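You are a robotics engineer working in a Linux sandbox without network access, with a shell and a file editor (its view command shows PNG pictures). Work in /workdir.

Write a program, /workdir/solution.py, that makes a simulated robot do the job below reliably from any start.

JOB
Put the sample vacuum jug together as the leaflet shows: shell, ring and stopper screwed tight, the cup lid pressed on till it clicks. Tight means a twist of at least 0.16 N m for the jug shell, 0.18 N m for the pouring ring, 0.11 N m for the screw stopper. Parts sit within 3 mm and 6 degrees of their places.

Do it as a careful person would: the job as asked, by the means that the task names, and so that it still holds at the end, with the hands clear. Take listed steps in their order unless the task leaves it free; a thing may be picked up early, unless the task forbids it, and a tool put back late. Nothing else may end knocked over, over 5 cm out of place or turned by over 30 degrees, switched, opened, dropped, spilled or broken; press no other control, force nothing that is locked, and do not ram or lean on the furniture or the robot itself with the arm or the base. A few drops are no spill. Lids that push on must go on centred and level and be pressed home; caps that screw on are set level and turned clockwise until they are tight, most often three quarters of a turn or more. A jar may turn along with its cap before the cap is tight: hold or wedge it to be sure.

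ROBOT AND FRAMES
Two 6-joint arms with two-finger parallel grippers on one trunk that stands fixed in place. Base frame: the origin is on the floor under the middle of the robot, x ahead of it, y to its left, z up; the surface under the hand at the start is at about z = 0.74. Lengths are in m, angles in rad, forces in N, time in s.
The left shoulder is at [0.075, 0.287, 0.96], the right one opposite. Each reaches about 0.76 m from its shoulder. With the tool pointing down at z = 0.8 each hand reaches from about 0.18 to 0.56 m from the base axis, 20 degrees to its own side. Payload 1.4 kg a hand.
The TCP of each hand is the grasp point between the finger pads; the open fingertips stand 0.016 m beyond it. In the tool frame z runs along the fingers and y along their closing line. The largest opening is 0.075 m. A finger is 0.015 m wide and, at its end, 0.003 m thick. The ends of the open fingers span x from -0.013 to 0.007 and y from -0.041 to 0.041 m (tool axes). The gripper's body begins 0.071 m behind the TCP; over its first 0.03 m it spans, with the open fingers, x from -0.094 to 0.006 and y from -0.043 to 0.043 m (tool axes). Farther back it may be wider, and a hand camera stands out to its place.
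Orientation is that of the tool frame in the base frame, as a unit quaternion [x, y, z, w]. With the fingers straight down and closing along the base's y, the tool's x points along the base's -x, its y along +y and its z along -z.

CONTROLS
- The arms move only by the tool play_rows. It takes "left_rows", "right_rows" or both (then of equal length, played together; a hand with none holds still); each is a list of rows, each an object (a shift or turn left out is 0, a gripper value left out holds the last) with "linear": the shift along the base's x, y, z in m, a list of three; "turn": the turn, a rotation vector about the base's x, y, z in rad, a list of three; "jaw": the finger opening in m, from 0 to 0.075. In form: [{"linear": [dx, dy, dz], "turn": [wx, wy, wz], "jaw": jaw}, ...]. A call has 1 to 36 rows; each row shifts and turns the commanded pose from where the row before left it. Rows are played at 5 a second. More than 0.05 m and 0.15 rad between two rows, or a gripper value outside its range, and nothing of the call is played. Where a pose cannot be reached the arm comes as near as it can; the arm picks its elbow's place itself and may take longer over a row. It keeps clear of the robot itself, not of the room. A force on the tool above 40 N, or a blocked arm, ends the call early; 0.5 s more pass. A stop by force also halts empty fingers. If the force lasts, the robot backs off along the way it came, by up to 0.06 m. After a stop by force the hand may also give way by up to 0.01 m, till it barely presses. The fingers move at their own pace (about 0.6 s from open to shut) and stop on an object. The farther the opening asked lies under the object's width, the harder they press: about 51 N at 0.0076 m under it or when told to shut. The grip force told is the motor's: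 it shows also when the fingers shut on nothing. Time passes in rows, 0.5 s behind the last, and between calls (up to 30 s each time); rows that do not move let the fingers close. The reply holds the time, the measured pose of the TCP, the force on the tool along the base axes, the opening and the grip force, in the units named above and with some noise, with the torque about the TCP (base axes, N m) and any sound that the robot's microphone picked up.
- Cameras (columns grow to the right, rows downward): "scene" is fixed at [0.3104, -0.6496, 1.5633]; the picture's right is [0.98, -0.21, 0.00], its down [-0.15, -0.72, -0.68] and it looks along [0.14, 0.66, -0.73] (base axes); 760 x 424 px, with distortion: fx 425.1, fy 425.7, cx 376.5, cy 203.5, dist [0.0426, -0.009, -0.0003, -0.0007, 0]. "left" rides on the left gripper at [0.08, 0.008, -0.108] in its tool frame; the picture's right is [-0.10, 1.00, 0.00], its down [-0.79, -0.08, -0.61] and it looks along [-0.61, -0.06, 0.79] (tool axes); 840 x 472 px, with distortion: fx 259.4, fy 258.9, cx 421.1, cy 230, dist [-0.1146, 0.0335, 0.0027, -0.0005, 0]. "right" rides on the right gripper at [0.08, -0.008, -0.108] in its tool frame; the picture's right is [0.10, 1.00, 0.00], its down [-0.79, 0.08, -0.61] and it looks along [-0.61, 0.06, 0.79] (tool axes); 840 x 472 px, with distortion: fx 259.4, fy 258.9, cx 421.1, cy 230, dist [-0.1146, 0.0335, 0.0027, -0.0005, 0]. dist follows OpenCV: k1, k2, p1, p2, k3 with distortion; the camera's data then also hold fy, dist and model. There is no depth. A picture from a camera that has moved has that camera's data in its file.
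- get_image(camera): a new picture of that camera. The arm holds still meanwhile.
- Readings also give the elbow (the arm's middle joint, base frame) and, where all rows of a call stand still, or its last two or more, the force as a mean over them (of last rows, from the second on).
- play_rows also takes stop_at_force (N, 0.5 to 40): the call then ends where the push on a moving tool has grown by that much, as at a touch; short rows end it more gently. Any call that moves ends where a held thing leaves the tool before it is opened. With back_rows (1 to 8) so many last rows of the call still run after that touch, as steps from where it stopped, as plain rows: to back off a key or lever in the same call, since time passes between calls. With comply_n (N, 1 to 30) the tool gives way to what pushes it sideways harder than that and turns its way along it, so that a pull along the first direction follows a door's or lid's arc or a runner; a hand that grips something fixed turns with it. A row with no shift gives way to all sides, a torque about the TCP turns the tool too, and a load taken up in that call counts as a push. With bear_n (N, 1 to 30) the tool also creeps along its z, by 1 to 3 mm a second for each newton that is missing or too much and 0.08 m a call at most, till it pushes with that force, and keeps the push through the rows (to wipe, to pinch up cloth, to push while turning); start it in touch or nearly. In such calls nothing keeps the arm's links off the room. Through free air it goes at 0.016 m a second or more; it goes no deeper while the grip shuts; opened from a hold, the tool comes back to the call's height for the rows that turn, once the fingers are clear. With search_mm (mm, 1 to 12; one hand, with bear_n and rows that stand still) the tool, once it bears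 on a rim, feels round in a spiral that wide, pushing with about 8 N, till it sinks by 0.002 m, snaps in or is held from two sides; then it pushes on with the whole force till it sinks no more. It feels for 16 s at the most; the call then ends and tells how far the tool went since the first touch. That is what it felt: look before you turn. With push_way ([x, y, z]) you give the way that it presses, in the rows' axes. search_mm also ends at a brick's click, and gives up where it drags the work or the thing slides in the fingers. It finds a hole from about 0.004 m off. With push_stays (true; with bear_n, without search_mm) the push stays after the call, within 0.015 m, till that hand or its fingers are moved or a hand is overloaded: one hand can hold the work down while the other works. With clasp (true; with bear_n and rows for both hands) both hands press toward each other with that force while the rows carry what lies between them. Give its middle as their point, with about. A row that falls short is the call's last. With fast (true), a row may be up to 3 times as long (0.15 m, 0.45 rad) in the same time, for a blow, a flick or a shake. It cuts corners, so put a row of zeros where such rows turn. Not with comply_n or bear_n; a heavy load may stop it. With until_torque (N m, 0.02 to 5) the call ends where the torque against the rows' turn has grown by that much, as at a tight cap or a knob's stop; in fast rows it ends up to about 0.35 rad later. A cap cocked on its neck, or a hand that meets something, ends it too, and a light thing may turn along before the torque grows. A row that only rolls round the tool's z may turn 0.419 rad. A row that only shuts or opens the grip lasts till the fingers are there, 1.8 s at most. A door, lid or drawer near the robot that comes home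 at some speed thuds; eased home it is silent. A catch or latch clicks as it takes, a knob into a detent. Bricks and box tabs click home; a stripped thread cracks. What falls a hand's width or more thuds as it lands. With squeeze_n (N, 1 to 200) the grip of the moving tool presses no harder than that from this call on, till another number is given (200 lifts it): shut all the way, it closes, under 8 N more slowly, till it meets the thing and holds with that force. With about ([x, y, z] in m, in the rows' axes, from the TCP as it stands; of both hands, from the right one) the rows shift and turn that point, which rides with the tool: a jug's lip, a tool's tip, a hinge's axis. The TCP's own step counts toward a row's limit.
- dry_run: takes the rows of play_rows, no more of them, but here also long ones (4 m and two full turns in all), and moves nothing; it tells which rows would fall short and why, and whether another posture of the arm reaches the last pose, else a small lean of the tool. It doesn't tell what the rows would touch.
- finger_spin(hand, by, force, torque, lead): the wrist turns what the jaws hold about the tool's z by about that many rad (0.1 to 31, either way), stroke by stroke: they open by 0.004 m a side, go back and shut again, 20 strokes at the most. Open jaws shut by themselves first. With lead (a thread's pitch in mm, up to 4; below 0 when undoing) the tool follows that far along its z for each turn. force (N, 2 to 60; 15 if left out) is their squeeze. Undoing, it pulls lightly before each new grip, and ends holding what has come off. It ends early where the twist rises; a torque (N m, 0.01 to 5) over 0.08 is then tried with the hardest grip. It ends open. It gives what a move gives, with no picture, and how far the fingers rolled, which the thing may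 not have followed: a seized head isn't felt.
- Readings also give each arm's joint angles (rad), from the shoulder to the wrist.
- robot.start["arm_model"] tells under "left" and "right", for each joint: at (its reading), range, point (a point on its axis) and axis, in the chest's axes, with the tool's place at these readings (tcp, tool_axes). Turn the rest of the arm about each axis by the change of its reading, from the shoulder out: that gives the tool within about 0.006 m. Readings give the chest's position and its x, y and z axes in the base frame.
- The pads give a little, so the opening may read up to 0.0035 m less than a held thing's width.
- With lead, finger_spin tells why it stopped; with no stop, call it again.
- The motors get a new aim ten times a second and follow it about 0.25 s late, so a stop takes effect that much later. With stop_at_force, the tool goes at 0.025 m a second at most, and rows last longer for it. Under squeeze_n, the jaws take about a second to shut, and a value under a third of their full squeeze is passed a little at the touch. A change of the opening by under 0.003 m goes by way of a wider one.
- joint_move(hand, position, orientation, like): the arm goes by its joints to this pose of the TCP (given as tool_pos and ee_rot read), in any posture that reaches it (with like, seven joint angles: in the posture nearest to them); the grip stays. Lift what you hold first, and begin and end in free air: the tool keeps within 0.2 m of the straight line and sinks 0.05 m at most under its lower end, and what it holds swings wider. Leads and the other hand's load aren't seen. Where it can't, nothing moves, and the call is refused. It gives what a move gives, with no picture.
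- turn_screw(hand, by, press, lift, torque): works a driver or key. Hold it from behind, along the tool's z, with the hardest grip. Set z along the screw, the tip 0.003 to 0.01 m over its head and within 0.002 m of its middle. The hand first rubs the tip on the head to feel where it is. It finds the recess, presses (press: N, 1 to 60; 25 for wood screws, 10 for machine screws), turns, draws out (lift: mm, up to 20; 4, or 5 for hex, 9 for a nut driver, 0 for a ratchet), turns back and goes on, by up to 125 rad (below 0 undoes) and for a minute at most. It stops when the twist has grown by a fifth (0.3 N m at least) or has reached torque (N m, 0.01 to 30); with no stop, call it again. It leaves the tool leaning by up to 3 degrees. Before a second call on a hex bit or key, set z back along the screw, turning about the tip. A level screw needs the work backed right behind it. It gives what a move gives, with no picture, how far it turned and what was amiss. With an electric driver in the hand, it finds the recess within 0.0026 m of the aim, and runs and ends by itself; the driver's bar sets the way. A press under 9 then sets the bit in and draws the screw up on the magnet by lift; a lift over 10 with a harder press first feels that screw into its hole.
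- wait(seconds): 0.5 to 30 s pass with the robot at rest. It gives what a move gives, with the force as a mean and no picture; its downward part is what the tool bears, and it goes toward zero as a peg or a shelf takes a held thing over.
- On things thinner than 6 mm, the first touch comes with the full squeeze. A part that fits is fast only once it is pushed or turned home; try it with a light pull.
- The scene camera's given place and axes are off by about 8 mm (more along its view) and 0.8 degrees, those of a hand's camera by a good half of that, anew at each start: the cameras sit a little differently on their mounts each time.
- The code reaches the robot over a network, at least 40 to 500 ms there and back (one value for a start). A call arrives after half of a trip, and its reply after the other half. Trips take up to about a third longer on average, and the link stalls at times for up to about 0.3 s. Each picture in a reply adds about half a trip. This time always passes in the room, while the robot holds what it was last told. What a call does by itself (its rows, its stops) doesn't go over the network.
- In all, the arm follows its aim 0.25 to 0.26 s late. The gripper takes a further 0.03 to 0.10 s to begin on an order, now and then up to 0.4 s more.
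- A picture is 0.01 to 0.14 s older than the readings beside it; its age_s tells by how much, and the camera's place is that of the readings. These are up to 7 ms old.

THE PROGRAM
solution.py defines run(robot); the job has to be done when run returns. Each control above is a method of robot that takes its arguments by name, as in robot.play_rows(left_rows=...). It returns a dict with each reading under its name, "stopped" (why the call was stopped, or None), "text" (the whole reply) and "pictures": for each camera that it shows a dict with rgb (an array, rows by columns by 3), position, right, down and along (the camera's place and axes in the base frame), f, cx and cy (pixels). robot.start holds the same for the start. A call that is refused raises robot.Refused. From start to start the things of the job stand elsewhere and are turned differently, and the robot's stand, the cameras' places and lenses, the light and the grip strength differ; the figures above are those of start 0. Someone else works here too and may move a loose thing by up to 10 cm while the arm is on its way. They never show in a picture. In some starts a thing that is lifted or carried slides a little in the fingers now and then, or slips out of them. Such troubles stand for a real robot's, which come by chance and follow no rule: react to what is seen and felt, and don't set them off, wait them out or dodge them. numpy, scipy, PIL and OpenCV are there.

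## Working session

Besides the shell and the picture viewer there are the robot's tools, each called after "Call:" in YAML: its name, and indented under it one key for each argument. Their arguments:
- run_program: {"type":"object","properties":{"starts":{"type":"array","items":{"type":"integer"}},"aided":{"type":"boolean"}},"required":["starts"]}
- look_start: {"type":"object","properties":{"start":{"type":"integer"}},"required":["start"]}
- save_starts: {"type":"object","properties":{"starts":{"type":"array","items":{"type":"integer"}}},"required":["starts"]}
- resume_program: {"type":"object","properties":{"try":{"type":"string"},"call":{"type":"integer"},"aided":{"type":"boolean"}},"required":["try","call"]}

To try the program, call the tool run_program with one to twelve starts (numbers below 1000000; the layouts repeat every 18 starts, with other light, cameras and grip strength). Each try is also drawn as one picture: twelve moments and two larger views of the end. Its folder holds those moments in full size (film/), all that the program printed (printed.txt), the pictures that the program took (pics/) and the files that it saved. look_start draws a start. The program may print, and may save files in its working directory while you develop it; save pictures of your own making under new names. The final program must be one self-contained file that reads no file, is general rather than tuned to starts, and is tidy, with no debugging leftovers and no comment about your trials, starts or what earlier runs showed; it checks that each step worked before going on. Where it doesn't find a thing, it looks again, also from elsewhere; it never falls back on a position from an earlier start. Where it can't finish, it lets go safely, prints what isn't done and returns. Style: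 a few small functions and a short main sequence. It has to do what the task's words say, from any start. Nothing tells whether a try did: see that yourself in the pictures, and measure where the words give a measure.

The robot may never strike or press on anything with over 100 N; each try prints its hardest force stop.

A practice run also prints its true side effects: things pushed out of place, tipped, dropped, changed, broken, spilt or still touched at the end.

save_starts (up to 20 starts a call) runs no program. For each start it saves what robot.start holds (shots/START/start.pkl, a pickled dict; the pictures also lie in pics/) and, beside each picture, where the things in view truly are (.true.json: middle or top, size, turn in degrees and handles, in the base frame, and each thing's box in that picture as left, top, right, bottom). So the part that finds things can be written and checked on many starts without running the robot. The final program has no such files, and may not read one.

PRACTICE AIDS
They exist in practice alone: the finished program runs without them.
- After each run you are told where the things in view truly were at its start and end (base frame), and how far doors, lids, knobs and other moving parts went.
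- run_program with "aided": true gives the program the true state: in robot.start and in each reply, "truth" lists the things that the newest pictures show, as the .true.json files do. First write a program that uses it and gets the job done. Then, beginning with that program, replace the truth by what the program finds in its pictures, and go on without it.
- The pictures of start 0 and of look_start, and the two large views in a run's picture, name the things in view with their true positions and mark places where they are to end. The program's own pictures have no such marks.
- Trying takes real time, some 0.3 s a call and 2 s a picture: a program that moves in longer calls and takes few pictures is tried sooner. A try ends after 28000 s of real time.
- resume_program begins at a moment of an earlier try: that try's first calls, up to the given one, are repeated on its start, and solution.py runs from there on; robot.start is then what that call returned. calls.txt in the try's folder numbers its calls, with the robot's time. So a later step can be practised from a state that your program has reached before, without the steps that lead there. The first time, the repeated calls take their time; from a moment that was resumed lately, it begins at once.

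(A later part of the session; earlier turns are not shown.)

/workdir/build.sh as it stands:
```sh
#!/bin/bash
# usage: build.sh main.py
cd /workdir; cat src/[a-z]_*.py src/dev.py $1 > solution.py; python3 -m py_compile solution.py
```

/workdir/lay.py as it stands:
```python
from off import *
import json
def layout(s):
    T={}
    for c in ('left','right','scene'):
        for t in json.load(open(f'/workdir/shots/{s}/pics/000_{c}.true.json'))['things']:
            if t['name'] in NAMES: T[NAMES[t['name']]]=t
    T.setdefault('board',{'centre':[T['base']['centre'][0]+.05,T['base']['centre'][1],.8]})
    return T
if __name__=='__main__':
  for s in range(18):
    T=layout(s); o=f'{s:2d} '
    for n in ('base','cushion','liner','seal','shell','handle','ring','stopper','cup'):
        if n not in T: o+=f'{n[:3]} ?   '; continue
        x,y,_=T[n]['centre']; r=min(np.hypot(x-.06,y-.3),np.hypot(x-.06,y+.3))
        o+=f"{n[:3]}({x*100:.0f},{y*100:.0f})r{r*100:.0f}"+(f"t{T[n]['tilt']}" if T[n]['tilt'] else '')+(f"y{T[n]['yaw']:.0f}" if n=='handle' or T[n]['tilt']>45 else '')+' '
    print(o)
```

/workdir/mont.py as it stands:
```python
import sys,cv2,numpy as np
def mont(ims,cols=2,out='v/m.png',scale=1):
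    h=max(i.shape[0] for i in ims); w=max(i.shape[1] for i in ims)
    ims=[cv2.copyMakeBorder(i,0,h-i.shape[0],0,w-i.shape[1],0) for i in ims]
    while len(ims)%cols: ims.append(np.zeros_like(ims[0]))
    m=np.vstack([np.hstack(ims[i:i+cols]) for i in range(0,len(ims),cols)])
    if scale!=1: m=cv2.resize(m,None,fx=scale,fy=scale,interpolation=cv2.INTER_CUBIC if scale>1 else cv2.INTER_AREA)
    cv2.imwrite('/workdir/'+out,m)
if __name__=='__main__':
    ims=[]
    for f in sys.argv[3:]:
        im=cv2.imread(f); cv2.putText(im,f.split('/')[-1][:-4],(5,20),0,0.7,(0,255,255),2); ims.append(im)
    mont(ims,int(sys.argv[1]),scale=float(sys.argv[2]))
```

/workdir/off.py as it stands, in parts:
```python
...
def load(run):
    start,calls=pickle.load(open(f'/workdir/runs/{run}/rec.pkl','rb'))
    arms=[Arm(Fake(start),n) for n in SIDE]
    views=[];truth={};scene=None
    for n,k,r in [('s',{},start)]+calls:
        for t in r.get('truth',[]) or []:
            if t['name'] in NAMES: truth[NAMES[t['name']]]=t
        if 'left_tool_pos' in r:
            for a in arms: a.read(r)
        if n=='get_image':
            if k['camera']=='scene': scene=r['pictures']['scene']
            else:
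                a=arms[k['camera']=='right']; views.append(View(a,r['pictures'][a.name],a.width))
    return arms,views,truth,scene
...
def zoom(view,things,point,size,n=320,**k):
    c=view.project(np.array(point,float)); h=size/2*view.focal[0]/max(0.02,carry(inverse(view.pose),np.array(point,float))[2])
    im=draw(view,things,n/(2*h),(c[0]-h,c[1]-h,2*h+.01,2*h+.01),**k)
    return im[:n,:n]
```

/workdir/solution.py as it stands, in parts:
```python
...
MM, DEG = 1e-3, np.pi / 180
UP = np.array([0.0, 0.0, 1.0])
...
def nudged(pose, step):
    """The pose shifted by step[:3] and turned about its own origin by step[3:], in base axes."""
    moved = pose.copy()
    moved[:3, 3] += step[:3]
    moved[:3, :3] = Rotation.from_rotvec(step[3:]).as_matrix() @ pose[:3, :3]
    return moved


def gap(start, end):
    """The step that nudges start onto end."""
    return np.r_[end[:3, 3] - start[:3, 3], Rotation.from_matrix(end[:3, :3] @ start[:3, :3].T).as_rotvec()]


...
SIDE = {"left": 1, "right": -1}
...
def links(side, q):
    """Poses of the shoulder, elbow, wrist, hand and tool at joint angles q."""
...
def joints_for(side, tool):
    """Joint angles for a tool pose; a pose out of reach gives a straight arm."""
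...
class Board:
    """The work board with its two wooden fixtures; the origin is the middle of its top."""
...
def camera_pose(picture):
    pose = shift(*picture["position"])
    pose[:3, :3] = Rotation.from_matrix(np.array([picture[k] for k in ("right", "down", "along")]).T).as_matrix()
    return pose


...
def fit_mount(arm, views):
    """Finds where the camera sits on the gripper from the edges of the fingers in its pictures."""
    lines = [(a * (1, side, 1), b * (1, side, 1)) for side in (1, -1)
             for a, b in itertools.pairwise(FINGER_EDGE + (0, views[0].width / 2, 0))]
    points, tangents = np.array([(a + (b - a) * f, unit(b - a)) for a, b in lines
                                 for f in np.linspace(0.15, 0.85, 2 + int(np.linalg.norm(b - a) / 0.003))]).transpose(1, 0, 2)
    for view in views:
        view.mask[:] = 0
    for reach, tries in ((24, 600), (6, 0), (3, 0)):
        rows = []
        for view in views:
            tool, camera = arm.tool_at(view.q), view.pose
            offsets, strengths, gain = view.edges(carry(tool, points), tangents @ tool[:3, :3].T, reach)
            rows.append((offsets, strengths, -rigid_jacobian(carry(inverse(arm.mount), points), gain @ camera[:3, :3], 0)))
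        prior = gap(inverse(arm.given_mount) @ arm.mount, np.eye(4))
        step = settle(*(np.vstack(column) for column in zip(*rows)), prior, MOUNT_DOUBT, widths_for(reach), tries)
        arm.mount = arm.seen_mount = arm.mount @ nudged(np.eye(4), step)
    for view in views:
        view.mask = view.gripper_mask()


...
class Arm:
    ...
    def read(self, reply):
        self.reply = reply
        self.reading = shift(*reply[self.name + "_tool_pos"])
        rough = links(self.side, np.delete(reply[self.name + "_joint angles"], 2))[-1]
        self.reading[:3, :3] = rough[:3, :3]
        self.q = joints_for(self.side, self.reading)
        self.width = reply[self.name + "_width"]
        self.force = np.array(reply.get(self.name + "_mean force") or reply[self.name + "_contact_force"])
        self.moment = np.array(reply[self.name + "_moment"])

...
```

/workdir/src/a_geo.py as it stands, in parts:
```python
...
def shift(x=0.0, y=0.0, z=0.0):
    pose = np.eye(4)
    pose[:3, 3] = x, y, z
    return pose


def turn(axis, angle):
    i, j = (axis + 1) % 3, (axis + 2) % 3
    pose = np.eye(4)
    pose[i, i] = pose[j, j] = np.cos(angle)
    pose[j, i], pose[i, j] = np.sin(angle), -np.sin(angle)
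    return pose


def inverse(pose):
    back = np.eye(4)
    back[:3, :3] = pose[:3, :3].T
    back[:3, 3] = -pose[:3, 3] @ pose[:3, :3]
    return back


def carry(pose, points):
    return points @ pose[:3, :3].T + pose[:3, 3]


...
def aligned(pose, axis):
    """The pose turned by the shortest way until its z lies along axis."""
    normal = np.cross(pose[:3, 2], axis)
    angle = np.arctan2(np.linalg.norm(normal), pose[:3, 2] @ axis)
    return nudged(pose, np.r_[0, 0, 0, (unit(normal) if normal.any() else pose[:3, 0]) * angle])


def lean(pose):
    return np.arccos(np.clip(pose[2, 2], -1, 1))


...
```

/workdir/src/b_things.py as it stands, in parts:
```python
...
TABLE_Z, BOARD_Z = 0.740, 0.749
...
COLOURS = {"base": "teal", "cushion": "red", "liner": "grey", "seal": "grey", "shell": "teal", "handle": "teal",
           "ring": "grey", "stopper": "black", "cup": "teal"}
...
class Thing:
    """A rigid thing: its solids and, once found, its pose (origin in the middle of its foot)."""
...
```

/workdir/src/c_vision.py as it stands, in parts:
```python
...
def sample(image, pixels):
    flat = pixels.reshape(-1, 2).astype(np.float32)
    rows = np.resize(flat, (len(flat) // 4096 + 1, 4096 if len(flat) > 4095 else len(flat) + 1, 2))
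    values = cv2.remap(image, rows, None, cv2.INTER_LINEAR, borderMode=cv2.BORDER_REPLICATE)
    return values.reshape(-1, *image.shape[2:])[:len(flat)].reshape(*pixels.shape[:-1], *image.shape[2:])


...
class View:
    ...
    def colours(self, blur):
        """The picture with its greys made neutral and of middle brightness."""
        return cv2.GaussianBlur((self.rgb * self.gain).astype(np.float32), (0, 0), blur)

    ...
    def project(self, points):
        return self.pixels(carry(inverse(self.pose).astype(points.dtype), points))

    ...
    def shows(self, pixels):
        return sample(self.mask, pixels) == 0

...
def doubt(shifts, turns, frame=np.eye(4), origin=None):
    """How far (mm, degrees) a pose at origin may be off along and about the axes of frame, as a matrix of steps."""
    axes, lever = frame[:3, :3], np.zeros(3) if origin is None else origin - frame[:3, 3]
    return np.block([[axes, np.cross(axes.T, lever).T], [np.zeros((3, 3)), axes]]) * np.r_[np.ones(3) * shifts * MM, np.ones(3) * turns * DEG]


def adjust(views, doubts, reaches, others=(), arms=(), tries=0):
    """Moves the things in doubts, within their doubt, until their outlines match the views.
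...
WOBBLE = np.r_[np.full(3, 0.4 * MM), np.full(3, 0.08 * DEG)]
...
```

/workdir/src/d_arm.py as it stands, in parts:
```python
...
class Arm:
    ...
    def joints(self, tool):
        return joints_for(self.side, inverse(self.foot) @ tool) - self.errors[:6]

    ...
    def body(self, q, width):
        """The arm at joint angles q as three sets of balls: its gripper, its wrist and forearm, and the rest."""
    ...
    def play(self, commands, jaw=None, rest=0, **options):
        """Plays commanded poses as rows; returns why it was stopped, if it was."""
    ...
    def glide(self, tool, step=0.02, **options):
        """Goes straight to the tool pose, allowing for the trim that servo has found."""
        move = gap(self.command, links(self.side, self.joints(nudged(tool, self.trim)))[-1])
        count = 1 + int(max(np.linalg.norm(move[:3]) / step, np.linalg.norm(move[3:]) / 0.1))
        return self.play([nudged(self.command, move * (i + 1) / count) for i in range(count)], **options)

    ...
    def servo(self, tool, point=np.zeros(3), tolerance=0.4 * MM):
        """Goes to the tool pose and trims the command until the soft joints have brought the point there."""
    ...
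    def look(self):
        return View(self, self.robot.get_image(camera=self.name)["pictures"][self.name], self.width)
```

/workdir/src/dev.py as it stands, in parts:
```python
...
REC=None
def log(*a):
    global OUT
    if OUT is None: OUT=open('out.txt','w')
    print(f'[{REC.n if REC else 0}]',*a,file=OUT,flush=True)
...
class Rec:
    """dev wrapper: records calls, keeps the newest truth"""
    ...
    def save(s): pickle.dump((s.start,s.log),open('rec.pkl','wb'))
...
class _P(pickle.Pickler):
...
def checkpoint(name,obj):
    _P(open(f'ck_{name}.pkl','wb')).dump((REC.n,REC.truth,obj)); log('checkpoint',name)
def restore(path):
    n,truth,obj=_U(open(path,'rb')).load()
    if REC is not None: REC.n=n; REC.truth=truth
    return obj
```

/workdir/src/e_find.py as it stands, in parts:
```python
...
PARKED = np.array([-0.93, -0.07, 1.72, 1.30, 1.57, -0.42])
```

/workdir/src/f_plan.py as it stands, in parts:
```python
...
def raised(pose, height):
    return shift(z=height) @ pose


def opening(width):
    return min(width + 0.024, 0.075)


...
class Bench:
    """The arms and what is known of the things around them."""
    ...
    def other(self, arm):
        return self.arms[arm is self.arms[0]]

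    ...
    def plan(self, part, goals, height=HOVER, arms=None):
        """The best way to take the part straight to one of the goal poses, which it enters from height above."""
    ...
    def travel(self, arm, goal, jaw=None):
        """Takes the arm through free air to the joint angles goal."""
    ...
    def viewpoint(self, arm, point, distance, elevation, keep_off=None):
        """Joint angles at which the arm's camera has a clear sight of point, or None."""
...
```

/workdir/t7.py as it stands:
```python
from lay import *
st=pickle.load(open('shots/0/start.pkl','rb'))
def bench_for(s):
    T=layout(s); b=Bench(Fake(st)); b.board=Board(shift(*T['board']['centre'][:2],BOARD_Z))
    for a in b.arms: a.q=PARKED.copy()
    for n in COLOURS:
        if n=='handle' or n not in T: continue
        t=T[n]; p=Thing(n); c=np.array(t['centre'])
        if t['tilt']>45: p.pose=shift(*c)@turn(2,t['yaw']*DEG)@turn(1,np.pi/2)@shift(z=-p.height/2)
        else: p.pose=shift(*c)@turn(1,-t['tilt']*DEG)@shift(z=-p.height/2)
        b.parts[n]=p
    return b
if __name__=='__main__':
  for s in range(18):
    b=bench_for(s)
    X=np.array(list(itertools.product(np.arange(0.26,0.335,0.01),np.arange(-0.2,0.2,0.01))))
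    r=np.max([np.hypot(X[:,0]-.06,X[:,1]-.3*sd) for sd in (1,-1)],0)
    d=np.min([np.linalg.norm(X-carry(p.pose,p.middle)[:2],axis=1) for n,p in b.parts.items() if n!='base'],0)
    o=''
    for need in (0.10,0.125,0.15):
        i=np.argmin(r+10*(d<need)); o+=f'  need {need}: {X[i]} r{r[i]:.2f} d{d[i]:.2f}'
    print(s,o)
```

```bash
cd /workdir && cat > src/g_work.py <<'EOF'
# ---------------------------------------------------------------- picking and placing

# For each part: what it goes on, its foot's height over that one's foot, and how far it slides to get there (mm).
SEATS = {"cushion": ("base", 4, 6), "liner": ("cushion", 8.5, 5), "seal": ("liner", 125, 35), "shell": ("base", 9.5, 12),
         "handle": ("shell", 138, 30), "ring": ("shell", 151.5, 16.5), "stopper": ("ring", -0.5, 30), "cup": ("ring", 20, 25)}


def spun(pose, count=24):
    return np.array([pose @ turn(2, angle) for angle in np.linspace(0, 2 * np.pi, count, endpoint=False)])


def held_doubt(arm, shifts, turns):
    return doubt(np.array(shifts), np.array(turns), arm.tool @ shift(*PAD), arm.held.pose[:3, 3])


def refit(bench, part, views, reach=12):
    """Corrects the pose of a part at rest; returns the share of its outline that matches."""
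    spread = doubt((reach / 2.5, reach / 2.5, 2), (1.5, 1.5, 0), shift(*carry(part.pose, part.middle)), part.pose[:3, 3])
    return adjust(views, {part: spread}, (reach, 4, 2.5), bench.things, tries=200)[part]


def pick(bench, part, grasp):
    """Takes the part in the fingers and lifts it."""
    arm, grip, width = grasp
    bench.travel(arm, arm.joints(raised(part.pose @ inverse(grip), HOVER)), jaw=opening(width))
    view = arm.look()
    before = part.pose #D
    match = refit(bench, part, [view])
    keep("hover_" + part.name, [view], bench) #D
    log("pick", part.name, "match", match, "moved", gap(before, part.pose) / np.repeat([MM, DEG], 3), "off truth", off_truth(part)) #D
    tool = part.pose @ inverse(grip)
    arm.servo(raised(tool, 0.025), PAD, 1.5 * MM)
    arm.servo(tool, PAD, 0.8 * MM)
    log(" at grasp", arm.miss(tool, PAD) / np.repeat([MM, DEG], 3), arm.force, arm.trim / np.repeat([MM, DEG], 3)) #D
    arm.play([], jaw=0, rest=1)
    log(" closed", arm.width, arm.reply[arm.name + "_grasp_force"], arm.miss(tool, PAD) / np.repeat([MM, DEG], 3), arm.force) #D
    arm.held, arm.grip = part, inverse(arm.tool) @ part.pose
    arm.glide(raised(tool, HOVER), step=0.012)
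    view = arm.look()
    before = part.pose #D
    match = adjust([view], {part: held_doubt(arm, (2, 1.5, 2), (2, 4, 1))}, (10, 4, 2.5), bench.things, tries=200)[part]
    arm.grip = inverse(arm.tool) @ part.pose
    keep("held_" + part.name, [view], bench) #D
    log(" held", match, arm.width, gap(before, part.pose) / np.repeat([MM, DEG], 3), "off truth", off_truth(part)) #D


def release(arm):
    """Opens the fingers and lifts the hand off."""
    arm.glide(arm.tool)
    arm.held = None
    arm.play([], jaw=opening(arm.width), rest=2)
    arm.glide(raised(arm.tool, HOVER))


def sink(arm, goal, beyond=4 * MM):
    """Lowers the held part straight down to goal, or until it rests on something; returns how far above goal it is."""
    tool, point = goal @ inverse(arm.grip), arm.grip[:3, 3]
    height, start = -arm.miss(tool, point)[2], arm.force[2]
    while height > -beyond - 3 * MM:
        height -= np.clip(height / 4, 2.5 * MM, 5 * MM)
        arm.glide(raised(tool, height))
        miss = arm.miss(raised(tool, height), point)
        log("  sink", round(height / MM, 1), miss / np.repeat([MM, DEG], 3), arm.force, arm.moment) #D
        if miss[2] < -4 * MM:
            break
        arm.trim[:2] += 0.4 * miss[:2]
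    return -arm.miss(tool, point)[2]


def set_down(bench, arm, goal):
    """Stands the held part on the table at goal."""
    tool = goal @ inverse(arm.grip)
    bench.travel(arm, arm.joints(raised(tool, HOVER)))
    arm.servo(raised(tool, 0.008), arm.grip[:3, 3], 1.5 * MM)
    sink(arm, goal)
    release(arm)


def seat_of(bench, part):
    """The upright pose in which the part sits on the jug, turned as it is now."""
    target, height, lead = SEATS[part.name]
    pose = aligned(part.pose, UP)
    pose[:3, 3] = carry(bench.parts[target].pose, np.array([0, 0, height + lead]) * MM) - lead * MM * UP
    return pose


def headroom(bench, part):
    """How far above its seat the part clears the jug."""
    top = max(thing.pose[2, 3] + thing.height for thing in bench.jug)
    return top - seat_of(bench, part)[2, 3] + 0.015


def align(bench, arm, watcher, reach):
    """Measures the held part and what it goes on, from both hands' cameras."""
    part, target = arm.held, bench.parts[SEATS[arm.held.name][0]]
    views, before = [arm.look(), watcher.look()], target.pose
    views[0].doubt, views[1].doubt = WOBBLE / 10, WOBBLE * 5
    doubts = {part: held_doubt(arm, (1.5, 1, 1.5), (1, 2, 1)), target: doubt((reach / 3, reach / 3, 2), (0.5, 0.5, 0))}
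    old = part.pose #D
    match = adjust(views, doubts, (reach, 4, 2.5), bench.things, tries=200)
    arm.grip = inverse(arm.tool) @ part.pose
    for thing in bench.jug:
        if thing is not target:
            thing.pose = shift(*(target.pose - before)[:3, 3]) @ thing.pose
    keep("align_" + part.name, views, bench) #D
    log(" align", {t.name: round(m, 2) for t, m in match.items()}, "part", gap(old, part.pose) / np.repeat([MM, DEG], 3), "target", gap(before, target.pose) / np.repeat([MM, DEG], 3), "wobble", views[1].wobble[:3] / MM) #D
    log("   off truth", off_truth(part), off_truth(target)) #D
    return match


def offer(bench, arm, goal):
    """Brings the held part over the jug and lowers it, centred, onto its seat."""
    part, watcher = arm.held, bench.other(arm)
    lead, point = SEATS[part.name][2] * MM, arm.grip[:3, 3]
    bench.travel(arm, arm.joints(raised(goal @ inverse(arm.grip), headroom(bench, part))))
    swept = np.vstack([np.vstack(arm.body(arm.joints(raised(goal @ inverse(arm.grip), h)), 0.075))
                       for h in np.linspace(0, headroom(bench, part) + HOVER, 6)])
    view = bench.viewpoint(watcher, goal[:3, 3] + lead * UP, 0.22, 0.45, swept)
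    bench.travel(watcher, view)
    align(bench, arm, watcher, 12)
    if headroom(bench, part) > lead + 0.04:
        arm.servo(raised(seat_of(bench, part), headroom(bench, part) - 0.008) @ inverse(arm.grip), point, 1 * MM)
    arm.servo(raised(seat_of(bench, part), lead + 0.007) @ inverse(arm.grip), point, 0.8 * MM)
    align(bench, arm, watcher, 5)
    goal = seat_of(bench, part)
    arm.servo(raised(goal, lead + 0.003) @ inverse(arm.grip), arm.grip[:3, 3])
    left = sink(arm, goal)
    log(" rests", left / MM) #D
    align(bench, arm, watcher, 5) #D
    return left


EOF
cat >> src/dev.py <<'EOF'
def off_truth(part):
    t=REC.truth.get(part.name)
    if t is None: return None
    return f"{(carry(part.pose,part.middle)-t['centre'])/MM} lean {lean(part.pose)/DEG:.1f}/{t['tilt']} age {REC.n-t['call']}"
def keep(tag,views,bench):
    os.makedirs('keep',exist_ok=True)
    _P(open(f'keep/{REC.n:03d}_{tag}.pkl','wb')).dump((REC.n,REC.truth,(views,bench.things)))
def from_truth(bench,names):
    for n in names:
        t=REC.truth[n]; p=bench.parts.get(n) or Thing(n); c=np.array(t['centre'])
        if t['tilt']>45: p.pose=shift(*c)@turn(2,t['yaw']*DEG)@turn(1,np.pi/2)@shift(z=-p.height/2)
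        else: p.pose=shift(*c)@turn(1,-t['tilt']*DEG)@shift(z=-p.height/2)
        bench.parts[n]=p
def dev_run(main):
    def run(robot):
        robot=Rec(robot)
        try: main(robot)
        except Exception: log(traceback.format_exc()); print('EXC')
        robot.save()
    return run
EOF
cat > e5.py <<'EOF'
RESUME='/workdir/runs/005_start20/ck_survey.pkl'
def jug_spot(bench):
    X=np.array(list(itertools.product(np.arange(0.24,0.335,0.01),np.arange(-0.2,0.2,0.01))))
    r=np.max([np.hypot(X[:,0]-.06,X[:,1]-.3*sd) for sd in (1,-1)],0)
    d=np.min([np.linalg.norm(X-carry(p.pose,p.middle)[:2],axis=1) for n,p in bench.parts.items() if n!='base'],0)
    return X[np.argmin(r+3*np.maximum(0,0.14-d))]
def main(robot):
    arms,views,board=restore(RESUME)
    bench=Bench.__new__(Bench); bench.robot,bench.arms,bench.board,bench.parts,bench.jug=robot,arms,board,{},[]
    for a in arms: a.trim=np.zeros(6); a.held=a.grip=None
    from_truth(bench,[n for n in COLOURS if n!='handle'])
    base=bench.parts['base']
    t=time.time(); grasp,goal=bench.plan(base,spun(shift(*jug_spot(bench),TABLE_Z))); log('plan',time.time()-t,grasp.arm.name,goal)
    pick(bench,base,grasp); set_down(bench,grasp.arm,goal)
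    log('base',refit(bench,base,[grasp.arm.look()]),off_truth(base)); bench.jug.append(base)
    bench.travel(grasp.arm,PARKED)
    checkpoint('base',bench)
    for n in ('cushion','liner','seal'):
        part=bench.parts[n]
        t=time.time(); grasp,goal=bench.plan(part,spun(seat_of(bench,part)),headroom(bench,part)); log('plan',n,time.time()-t,grasp.arm.name,lean(grasp.grip)/DEG)
        pick(bench,part,grasp); offer(bench,grasp.arm,goal); release(grasp.arm); bench.jug.append(part)
        vs=[a.look() for a in arms]; log('check',refit(bench,part,vs),off_truth(part)); keep('done_'+n,vs,bench)
        for a in arms: bench.travel(a,PARKED)
        checkpoint(n,bench)
run=dev_run(main)
EOF
./build.sh e5.py && cat > t8.py <<'EOF'
from t7 import *
b=bench_for(2); base=b.parts['base']
t=time.time(); g,goal=b.plan(base,spun(shift(.24,.07,TABLE_Z))); print(time.time()-t,g.arm.name,lean(g.grip)/DEG,g.arm.joints(base.pose@inverse(g.grip)),g.arm.joints(goal@inverse(g.grip)))
base.pose=goal; b.jug.append(base)
for n in ('cushion','liner','seal','shell','ring','stopper','cup'):
    p=b.parts[n]; t=time.time(); g,goal=b.plan(p,spun(seat_of(b,p)),headroom(b,p))
    if g is None: print(n,'none',time.time()-t); p.pose=seat_of(b,p); b.jug.append(p); continue
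    arm=g.arm; print(n,round(time.time()-t,1),g.arm.name,round(180-lean(g.grip)/DEG),g.arm.joints(p.pose@inverse(g.grip)),g.arm.joints(goal@inverse(g.grip)))
    swept = np.vstack([np.vstack(arm.body(arm.joints(raised(goal @ inverse(g.grip), h)), 0.075)) for h in np.linspace(0, headroom(b, p) + HOVER, 6)])
    t=time.time(); print('   view',b.viewpoint(b.other(arm),goal[:3,3]+SEATS[n][2]*MM*UP,0.22,0.45,swept),time.time()-t)
    p.pose=goal; b.jug.append(p)
EOF
python3 t8.py
```

```text
0.8193964958190918 right 165.4822819963886 [ 0.548  0.932  1.266  0.695  1.52  -0.199] [ 1.228  0.68   1.782  0.427  1.559 -0.047]
cushion 1.0 left 15 [ 0.478  0.862  1.446  0.575  1.529 -0.155] [0.907 0.367 2.353 0.159 1.573 0.007]
   view [ 1.453 -0.018  2.868 -0.622  2.062  0.341] 0.382127046585083
liner 0.4 left 27 [ 0.23   0.819  1.003  0.855  1.534 -0.073] [ 0.918 -0.152  2.286  0.544  1.608  0.074]
   view [ 1.226 -0.009  2.797 -0.649  1.734  0.095] 0.17435216903686523
seal 1.9 right 18 [0.834 0.45  2.248 0.138 1.597 0.082] [1.121 0.441 1.606 0.79  1.605 0.107]
   view [ 1.421 -0.785  2.241  1.022  2.154  0.78 ] 0.3535618782043457
shell 1.0 left 24 [-0.235 -0.004  2.172  0.445  1.566  0.047] [ 0.891 -0.123  2.229  0.612  1.511 -0.131]
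   view [ 1.145 -0.109  2.82  -0.567  1.591  0.019] 0.16718459129333496
ring 1.1 right 13 [-0.127  0.338  2.418 -0.019  1.526 -0.095] [ 1.119  0.497  1.414  1.001  1.532 -0.163]
   view [ 1.897 -0.438  2.176  1.144  2.603  0.747] 0.3252394199371338
stopper 0.9 right 24 [0.224 0.624 1.763 0.34  1.6   0.066] [ 1.111  0.306  1.598  0.822  1.535 -0.08 ]
   view [ 0.28  -0.86   2.319  0.988  0.787 -0.845] 0.2863459587097168
cup 0.8 right 21 [-0.226  0.911  1.323  0.55   1.583  0.031] [1.122 0.362 1.515 0.908 1.596 0.068]
   view [ 0.152 -0.752  2.161  1.105  0.712 -0.68 ] 0.3528563976287842
```

Call:
resume_program:
  try: "005_start20"
  call: 32
  aided: true

```text
start 20: the program ran to its end; ended at 48 s after 0 calls; force stops 0; side effects: none; picture: runs/006_start20/film.png
truly, at the start (base frame, m): rubber cushion middle [0.472, 0.086, 0.755], turned -90.0 degrees; silvered glass liner middle [0.583, 0.174, 0.829], turned -35.0 degrees; neck seal middle [0.281, -0.058, 0.746], turned -73.0 degrees; jug handle middle [0.605, -0.312, 0.763], turned 49.0 degrees; jug shell middle [0.402, 0.377, 0.829], turned 15.0 degrees; pouring ring middle [0.371, -0.336, 0.76], turned 179.0 degrees; screw stopper middle [0.496, -0.203, 0.772], turned -178.0 degrees; cup lid middle [0.552, -0.414, 0.766], turned 1.0 degrees; tea towel middle [0.323, -0.597, 0.78], its own corners [[0.295, -0.564, 0.745], [0.418, -0.642, 0.745], [0.387, -0.558, 0.745], [0.222, -0.571, 0.745]], 17% lying open; blue towel tub middle [0.34, -0.615, 0.767], turned -90.0 degrees; jug base middle [0.505, -0.08, 0.76], turned -90.0 degrees; grey work board middle [0.555, -0.08, 0.8], turned -90.0 degrees
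truly, at the end (base frame, m): rubber cushion middle [0.472, 0.086, 0.755], turned -90.0 degrees; silvered glass liner middle [0.583, 0.174, 0.829], turned -35.0 degrees; neck seal middle [0.281, -0.058, 0.746], turned -73.0 degrees; jug handle middle [0.605, -0.312, 0.763], turned 49.0 degrees; jug shell middle [0.402, 0.377, 0.829], turned 15.0 degrees; pouring ring middle [0.371, -0.336, 0.76], turned 179.0 degrees; screw stopper middle [0.496, -0.203, 0.772], turned -178.0 degrees; cup lid middle [0.552, -0.414, 0.766], turned 1.0 degrees; tea towel middle [0.323, -0.597, 0.78], its own corners [[0.295, -0.564, 0.745], [0.418, -0.642, 0.745], [0.387, -0.558, 0.745], [0.222, -0.571, 0.745]], 17% lying open; blue towel tub middle [0.34, -0.615, 0.767], turned -90.0 degrees
EXC
```

```bash
cd /workdir && cat runs/006_start20/out.txt | cut -c1-220
```

```text
[32] Traceback (most recent call last):
  File "solution.py", line 1007, in run
    try: main(robot)
         ~~~~^^^^^^^
  File "solution.py", line 1023, in main
    t=time.time(); grasp,goal=bench.plan(base,spun(shift(*jug_spot(bench),TABLE_Z))); log('plan',time.time()-t,grasp.arm.name,goal)
                              ~~~~~~~~~~^^^^^^^^^^^^^^^^^^^^^^^^^^^^^^^^^^^^^^^^^^^^
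  File "solution.py", line 765, in plan
    if cost == np.inf or key in blocked or not self.upright_way(grasp, part, part.pose, HOVER):
                                               ~~~~~~~~~~~~~~~~^^^^^^^^^^^^^^^^^^^^^^^^^^^^^^^
  File "solution.py", line 744, in upright_way
    free = all(self.clearance(arm, arm.joints(raised(tool, h)), opening(width)) > 0 for h in (0, 0.012, 0.028, HOVER))
  File "solution.py", line 744, in <genexpr>
    free = all(self.clearance(arm, arm.joints(raised(tool, h)), opening(width)) > 0 for h in (0, 0.012, 0.028, HOVER))
               ~~~~~~~~~~~~~~^^^^^^^^^^^^^^^^^^^^^^^^^^^^^^^^^^^^^^^^^^^^^^^^^^
  File "solution.py", line 736, in clearance
    distances = [(thing.distance(moving[:, :3]) - moving[:, 3]).min() for thing in self.things if thing is not held and thing not in ignore]
                  ~~~~~~~~~~~~~~^^^^^^^^^^^^^^^
  File "solution.py", line 281, in distance
    fixtures = [thing.distance(points, self.pose @ place) for thing, place in self.fixtures]
                ~~~~~~~~~~~~~~^^^^^^^^^^^^^^^^^^^^^^^^^^^
  File "solution.py", line 237, in distance
    apart = np.linalg.norm(local - self.middle, axis=1) - self.size
                                   ^^^^^^^^^^^
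AttributeError: 'Thing' object has no attribute 'middle'
```

```bash
cd /workdir && cat >> src/dev.py <<'EOF'
def renew(bench):
    """rebuild the things of a checkpoint with the present shapes"""
    bench.board=Board(bench.board.pose)
    for p in bench.parts.values(): p.__init__(p.name,p.pose)
EOF
sed -i "s/    from_truth(bench,\[n for n in COLOURS if n!='handle'\])/    renew(bench); from_truth(bench,[n for n in COLOURS if n!='handle'])/" e5.py
cat > smoke.py <<'EOF'
# runs solution.py against a crude kinematic stand-in, only to catch crashes. usage: smoke.py RUN CALL
import sys,os,pickle,numpy as np,glob
sys.path.insert(0,'/workdir')
os.makedirs('/tmp/smoke',exist_ok=True); os.chdir('/tmp/smoke')
import solution as S
from scipy.spatial.transform import Rotation
start,calls=pickle.load(open(f'/workdir/runs/{sys.argv[1]}/rec.pkl','rb'))
n=int(sys.argv[2]); last=start
for c in calls[:n]:
    if 'left_tool_pos' in c[2]: last=c[2]
pics=pickle.load(open('/workdir/shots/0/start.pkl','rb'))['pictures']
class Robot:
    Refused=type('Refused',(Exception,),{})
    def __init__(s):
        s.start=start; s.T={h:S.links(S.SIDE[h],np.delete(last[h+'_joint angles'],2))[-1] for h in S.SIDE}; s.w={h:last[h+'_width'] for h in S.SIDE}
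        st=pickle.load(open('/workdir/shots/0/start.pkl','rb'))
        s.M={h:S.inverse(S.links(S.SIDE[h],np.delete(st[h+'_joint angles'],2))[-1])@S.camera_pose(pics[h]) for h in S.SIDE}
    def reply(s):
        r={'stopped':None,'text':'','clock':0}
        for h,T in s.T.items():
            r.update({h+'_tool_pos':T[:3,3].tolist(),h+'_joint angles':np.insert(S.joints_for(S.SIDE[h],T),2,0).tolist(),h+'_width':s.w[h],h+'_contact_force':[0,0,0],h+'_moment':[0,0,0],h+'_grasp_force':50})
        return r
    def play_rows(s,**k):
        for h in S.SIDE:
            rows=k.get(h+'_rows') or []
            assert len(rows)<=36
            for r in rows:
                st=np.r_[r.get('linear',[0,0,0]),r.get('turn',[0,0,0])]
                assert np.linalg.norm(st[:3])<=0.05 and np.linalg.norm(st[3:])<=0.15,st
                s.T[h]=S.nudged(s.T[h],st.astype(float))
                if 'jaw' in r: s.w[h]=r['jaw'] or 0.04
        import json; json.dumps(k)
        return s.reply()
    def wait(s,seconds): return s.reply()
    def get_image(s,camera):
        p=dict(pics[camera]); p['rgb']=p['rgb']*0+100
        if camera!='scene':
            C=s.T[camera]@s.M[camera]; p.update(position=C[:3,3],right=C[:3,0],down=C[:3,1],along=C[:3,2])
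        return {'pictures':{camera:p}}
S.run(Robot()); out=open('out.txt').read().split('\n'); print(len(out)); print('\n'.join(l[:200] for l in out[-int(sys.argv[3]) if len(sys.argv)>3 else -6:]))
EOF
./build.sh e5.py; time python3 smoke.py 005_start20 32
```

```text
87
[155]  rests -7.26305391495885
[157]  align {'seal': np.float64(0.0), 'liner': np.float64(0.0)} part [0. 0. 0. 0. 0. 0.] target [0. 0. 0. 0. 0. 0.] wobble [0. 0. 0.]
[157]    off truth [-41.71 138.8  105.75] lean 0.2/0 age 125 [-343.265  -93.761  -20.984] lean 0.4/0 age 125
[162] check 0.0 [-41.722 138.815 105.851] lean 0.4/0 age 130
[164] checkpoint seal

real	0m13.518s
user	0m13.291s
sys	0m0.359s
```

Call:
resume_program:
  try: "005_start20"
  call: 32
  aided: true

```text
start 20: the program ran to its end; ended at 116 s after 43 calls; force stops 1, the hardest at 40 N; side effects: vj cushion is still touched; picture: runs/007_start20/film.png
truly, at the start (base frame, m): rubber cushion middle [0.472, 0.086, 0.755], turned -90.0 degrees; silvered glass liner middle [0.583, 0.174, 0.829], turned -35.0 degrees; neck seal middle [0.281, -0.058, 0.746], turned -73.0 degrees; jug handle middle [0.605, -0.312, 0.763], turned 49.0 degrees; jug shell middle [0.402, 0.377, 0.829], turned 15.0 degrees; pouring ring middle [0.371, -0.336, 0.76], turned 179.0 degrees; screw stopper middle [0.496, -0.203, 0.772], turned -178.0 degrees; cup lid middle [0.552, -0.414, 0.766], turned 1.0 degrees; tea towel middle [0.323, -0.597, 0.78], its own corners [[0.295, -0.564, 0.745], [0.418, -0.642, 0.745], [0.387, -0.558, 0.745], [0.222, -0.571, 0.745]], 17% lying open; blue towel tub middle [0.34, -0.615, 0.767], turned -90.0 degrees; jug base middle [0.505, -0.08, 0.76], turned -90.0 degrees; grey work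 board middle [0.555, -0.08, 0.8], turned -90.0 degrees
truly, at the end (base frame, m): rubber cushion middle [0.241, 0.083, 0.786], turned -106.0 degrees; silvered glass liner middle [0.583, 0.174, 0.829], turned -35.0 degrees; neck seal middle [0.281, -0.058, 0.746], turned -73.0 degrees; jug handle middle [0.602, -0.31, 0.764], turned 63.0 degrees; jug shell middle [0.402, 0.377, 0.829], turned 15.0 degrees; pouring ring middle [0.371, -0.336, 0.76], turned 179.0 degrees; screw stopper middle [0.496, -0.203, 0.772], turned -178.0 degrees; cup lid middle [0.552, -0.414, 0.766], turned 1.0 degrees; jug base middle [0.242, 0.074, 0.751], turned -45.0 degrees; grey work board middle [0.555, -0.08, 0.8], turned -90.0 degrees
EXC
```

```bash
cd /workdir && cat runs/007_start20/out.txt | sed 's/np.float64//g; s/  */ /g' | cut -c1-200
```

```text
[32] plan 1.4440839290618896 right [[ 0.707 -0.707 0. 0.24 ]
 [ 0.707 0.707 0. 0.08 ]
 [ 0. 0. 1. 0.74 ]
 [ 0. 0. 0. 1. ]]
[34] pick base match 0.43321261873086586 moved [ 0.296 3.019 -0.639 -1.039 0.311 0. ] off truth [ 0.638 3.209 -0.642] lean 1.1/0 age 0
[45] at grasp [-1.193 -0.307 -2.239 -0.038 -0.265 -0.251] [-0.7 0. 0.2] [ 0.273 0.337 0.723 -0.285 0.286 -0.077]
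[46] closed 0.0015 50.0 [-1.197 -0.591 -2.436 -0.082 -0.259 0.037] [0.14 0.01 0.15]
[48] held 0.33972761366102433 0.0015 [ 1.093 -0.831 -0.325 -0.208 -1.144 -0.145] off truth [1.048 2.354 0.571] lean 1.9/2 age 0
[53] sink 4.5 [-1.933 -0.377 -1.23 -0.14 0.132 0.051] [ 1.3 0.4 -0.4] [ 0.02 -0.05 -0.01]
[54] sink 2.0 [-0.091 -0.674 -1.029 -0.167 0.089 -0.14 ] [ 0.9 -0.5 0.2] [ 0.01 -0.06 -0.02]
[55] sink -0.5 [-0.554 -1.206 -3.17 -0.365 0.203 -0.14 ] [-0.1 0.5 0.1] [-0.02 -0.01 0.02]
[56] sink -3.0 [-1.065 -2.096 -4.953 -0.701 0.423 -0.194] [ 0.4 -0.2 1.4] [-0.02 0.02 0.02]
[60] base 0.33409704881555896 [-1.763 7.974 3.165] lean 0.2/0 age 0
[61] checkpoint base
[61] plan cushion 1.5698180198669434 left 164.49674990509914
[63] pick cushion match 0.5595654939350329 moved [-0.751 -2.821 0.399 -0.55 1.073 0. ] off truth [-0.467 -2.759 0.394] lean 1.2/0 age 0
[70] at grasp [ 0.069 -0.095 0.125 -0.082 0.072 0.036] [-0.3 0.3 0. ] [-1.494 -1.641 -2.766 0.005 0.363 0.112]
[71] closed 0.0564 50.0 [-0.118 0.494 1.014 -0.084 0.001 0.04 ] [-0.7 0.68 0.45]
[73] held 0.4017084094061368 0.0564 [ 0.355 -0.151 1.01 -0.583 -0.967 0.05 ] off truth [-0.31 -1.491 1.933] lean 1.2/1 age 0
[75] Traceback (most recent call last):
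 File "solution.py", line 1007, in run
 try: main(robot)
 ~~~~^^^^^^^
 File "solution.py", line 1035, in main
 pick(bench,part,grasp); offer(bench,grasp.arm,goal); release(grasp.arm); bench.jug.append(part)
 ~~~~~^^^^^^^^^^^^^^^^^^^^^^
 File "solution.py", line 937, in offer
 bench.travel(watcher, view)
 ~~~~~~~~~~~~^^^^^^^^^^^^^^^
 File "solution.py", line 799, in travel
 raise Trouble("the arm was stopped on its way: " + arm.reply["stopped"])
<run_path>.Trouble: the arm was stopped on its way: stopped in row 33 (right hand): the force on the tool passed its limit at 40 N (the readings are from after the stop) (hand on the robot's body); th
```

```bash
cd /workdir && tail -2 runs/007_start20/out.txt | cut -c150-600; ls runs/007_start20/film; cat > t9.py <<'EOF'
from off import *
start,calls=pickle.load(open('runs/007_start20/rec.pkl','rb'))
n,k,r=calls[-1]
print(r['right_joint angles'],r['right_tool_pos'],r['right_contact_force'],r['left_tool_pos'])
T=links(-1,np.delete(calls[-2][2]['right_joint angles'],2))[-1]
for i,row in enumerate(k['right_rows']):
    if 'linear' in row: T=nudged(T,np.r_[row['linear'],row['turn']])
    if i%4==0 or i>29: print(i,T[:3,3],joints_for(-1,T))
EOF
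python3 t9.py
```

```text
from after the stop) (hand on the robot's body); the commanded pose is now the measured one

00_45s.png
01_55s.png
02_61s.png
03_67s.png
04_72s.png
05_78s.png
06_86s.png
07_92s.png
08_97s.png
09_106s.png
10_116s.png
11_116s.png
[1.646, -0.284, 0.0, 2.876, -0.773, 2.281, 0.108] [0.1413, 0.0183, 0.9436] [-0.9, 0.2, 0.5] [0.2369, 0.073, 0.8016]
0 [ 0.225 -0.51   1.017] [-0.821 -0.106  1.773  1.207  1.599 -0.419]
4 [ 0.317 -0.456  1.016] [-0.396 -0.24   1.969  0.864  1.728 -0.438]
8 [ 0.379 -0.356  1.028] [ 0.028 -0.376  2.166  0.521  1.854 -0.456]
12 [ 0.386 -0.236  1.048] [ 0.451 -0.512  2.364  0.177  1.979 -0.473]
16 [ 0.336 -0.129  1.07 ] [ 0.874 -0.648  2.562 -0.165  2.104 -0.488]
20 [ 0.249 -0.064  1.087] [ 1.297 -0.785  2.759 -0.504  2.229 -0.501]
24 [ 0.156 -0.049  1.094] [ 1.721 -0.925  2.955 -0.838  2.355 -0.51 ]
28 [0.146 0.003 1.008] [ 1.67  -0.525  2.911 -0.817  2.309 -0.123]
30 [0.143 0.019 0.939] [ 1.634 -0.26   2.88  -0.797  2.278  0.139]
31 [0.142 0.021 0.903] [ 1.616 -0.129  2.865 -0.785  2.262  0.27 ]
32 [0.142 0.018 0.867] [ 1.598  0.003  2.849 -0.772  2.246  0.402]
33 [0.142 0.018 0.867] [ 1.598  0.003  2.849 -0.772  2.246  0.402]
```

View /workdir/runs/007_start20/film.png

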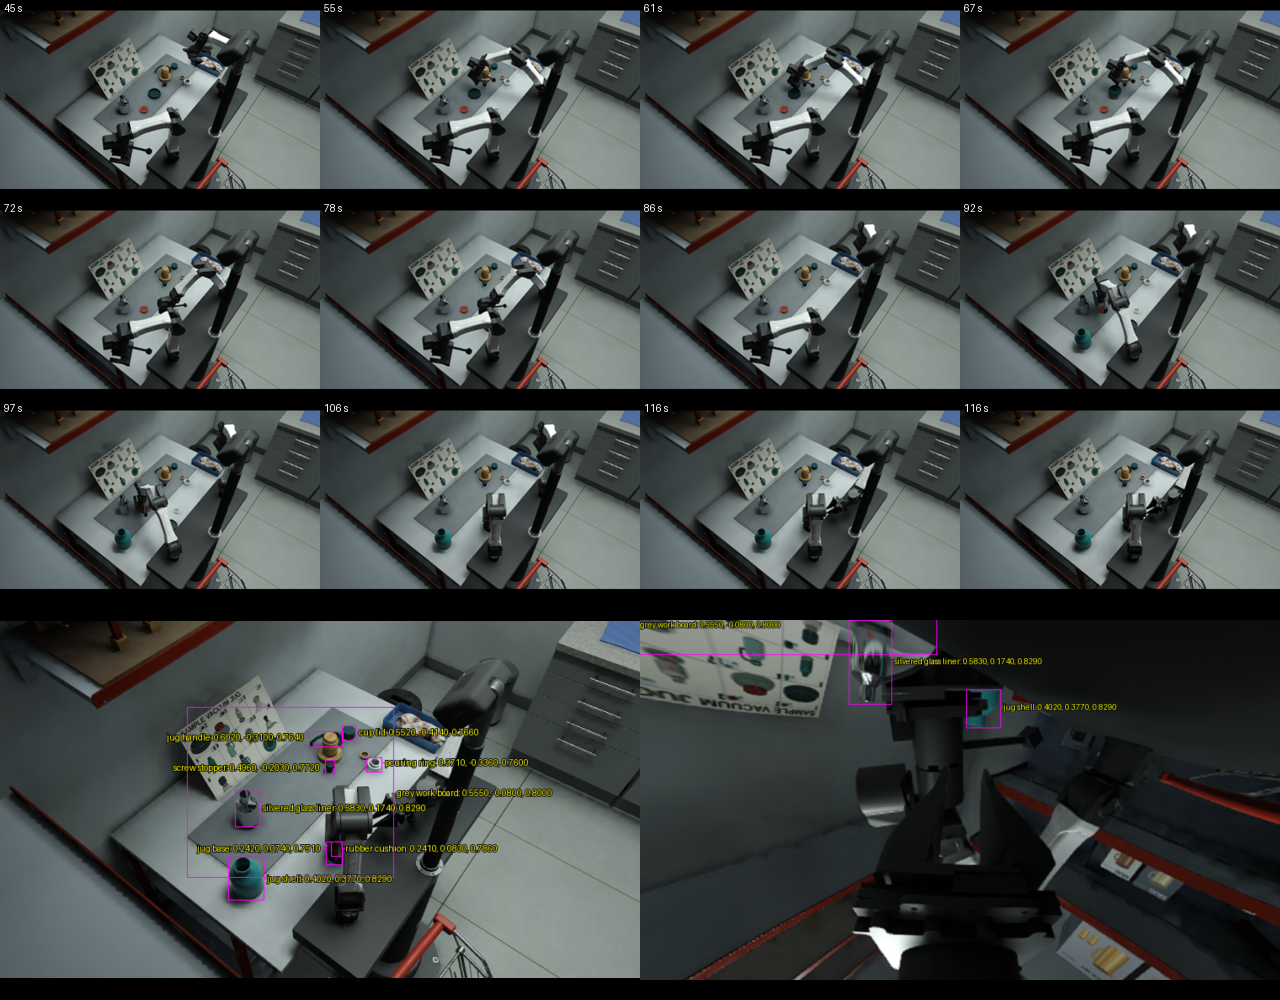

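```bash
cd /workdir && cat > t6.py <<'EOF'
from off import *
exec(open('src/dev.py').read())
arms,views,board=restore('runs/005_start20/ck_survey.pkl')
def warp(P):
    acc=[];
    for v in views:
        u=v.project(P); ok=v.shows(u); g=sample(v.colours(0.7),u); acc.append(np.where(ok[...,None],g,np.nan))
    return np.array(acc)
x,y=np.meshgrid(np.arange(0.25,-0.25,-0.002),np.arange(0.5,-0.5,-0.002),indexing='ij')
im2=np.nan_to_num(np.nanmedian(warp(np.dstack([x,y,0.75+0*x])),0)).clip(0,255)
ims=[(255*(im2/255)**0.5).astype('uint8')[:,:,::-1]]
for f in sorted(glob.glob('runs/007_start20/keep/*')):
    vs,things=restore(f); n=f.split('_')[-1][:-4]; t=[t for t in things if t.name==n][0]
    ims.append(zoom(vs[0],[t],carry(t.pose,t.middle),t.size*2.5,500))
mont(ims,3)
EOF
python3 t6.py 2>&1 | grep -v -i -e Warn -e nanmed
```

```text
(no output)
```

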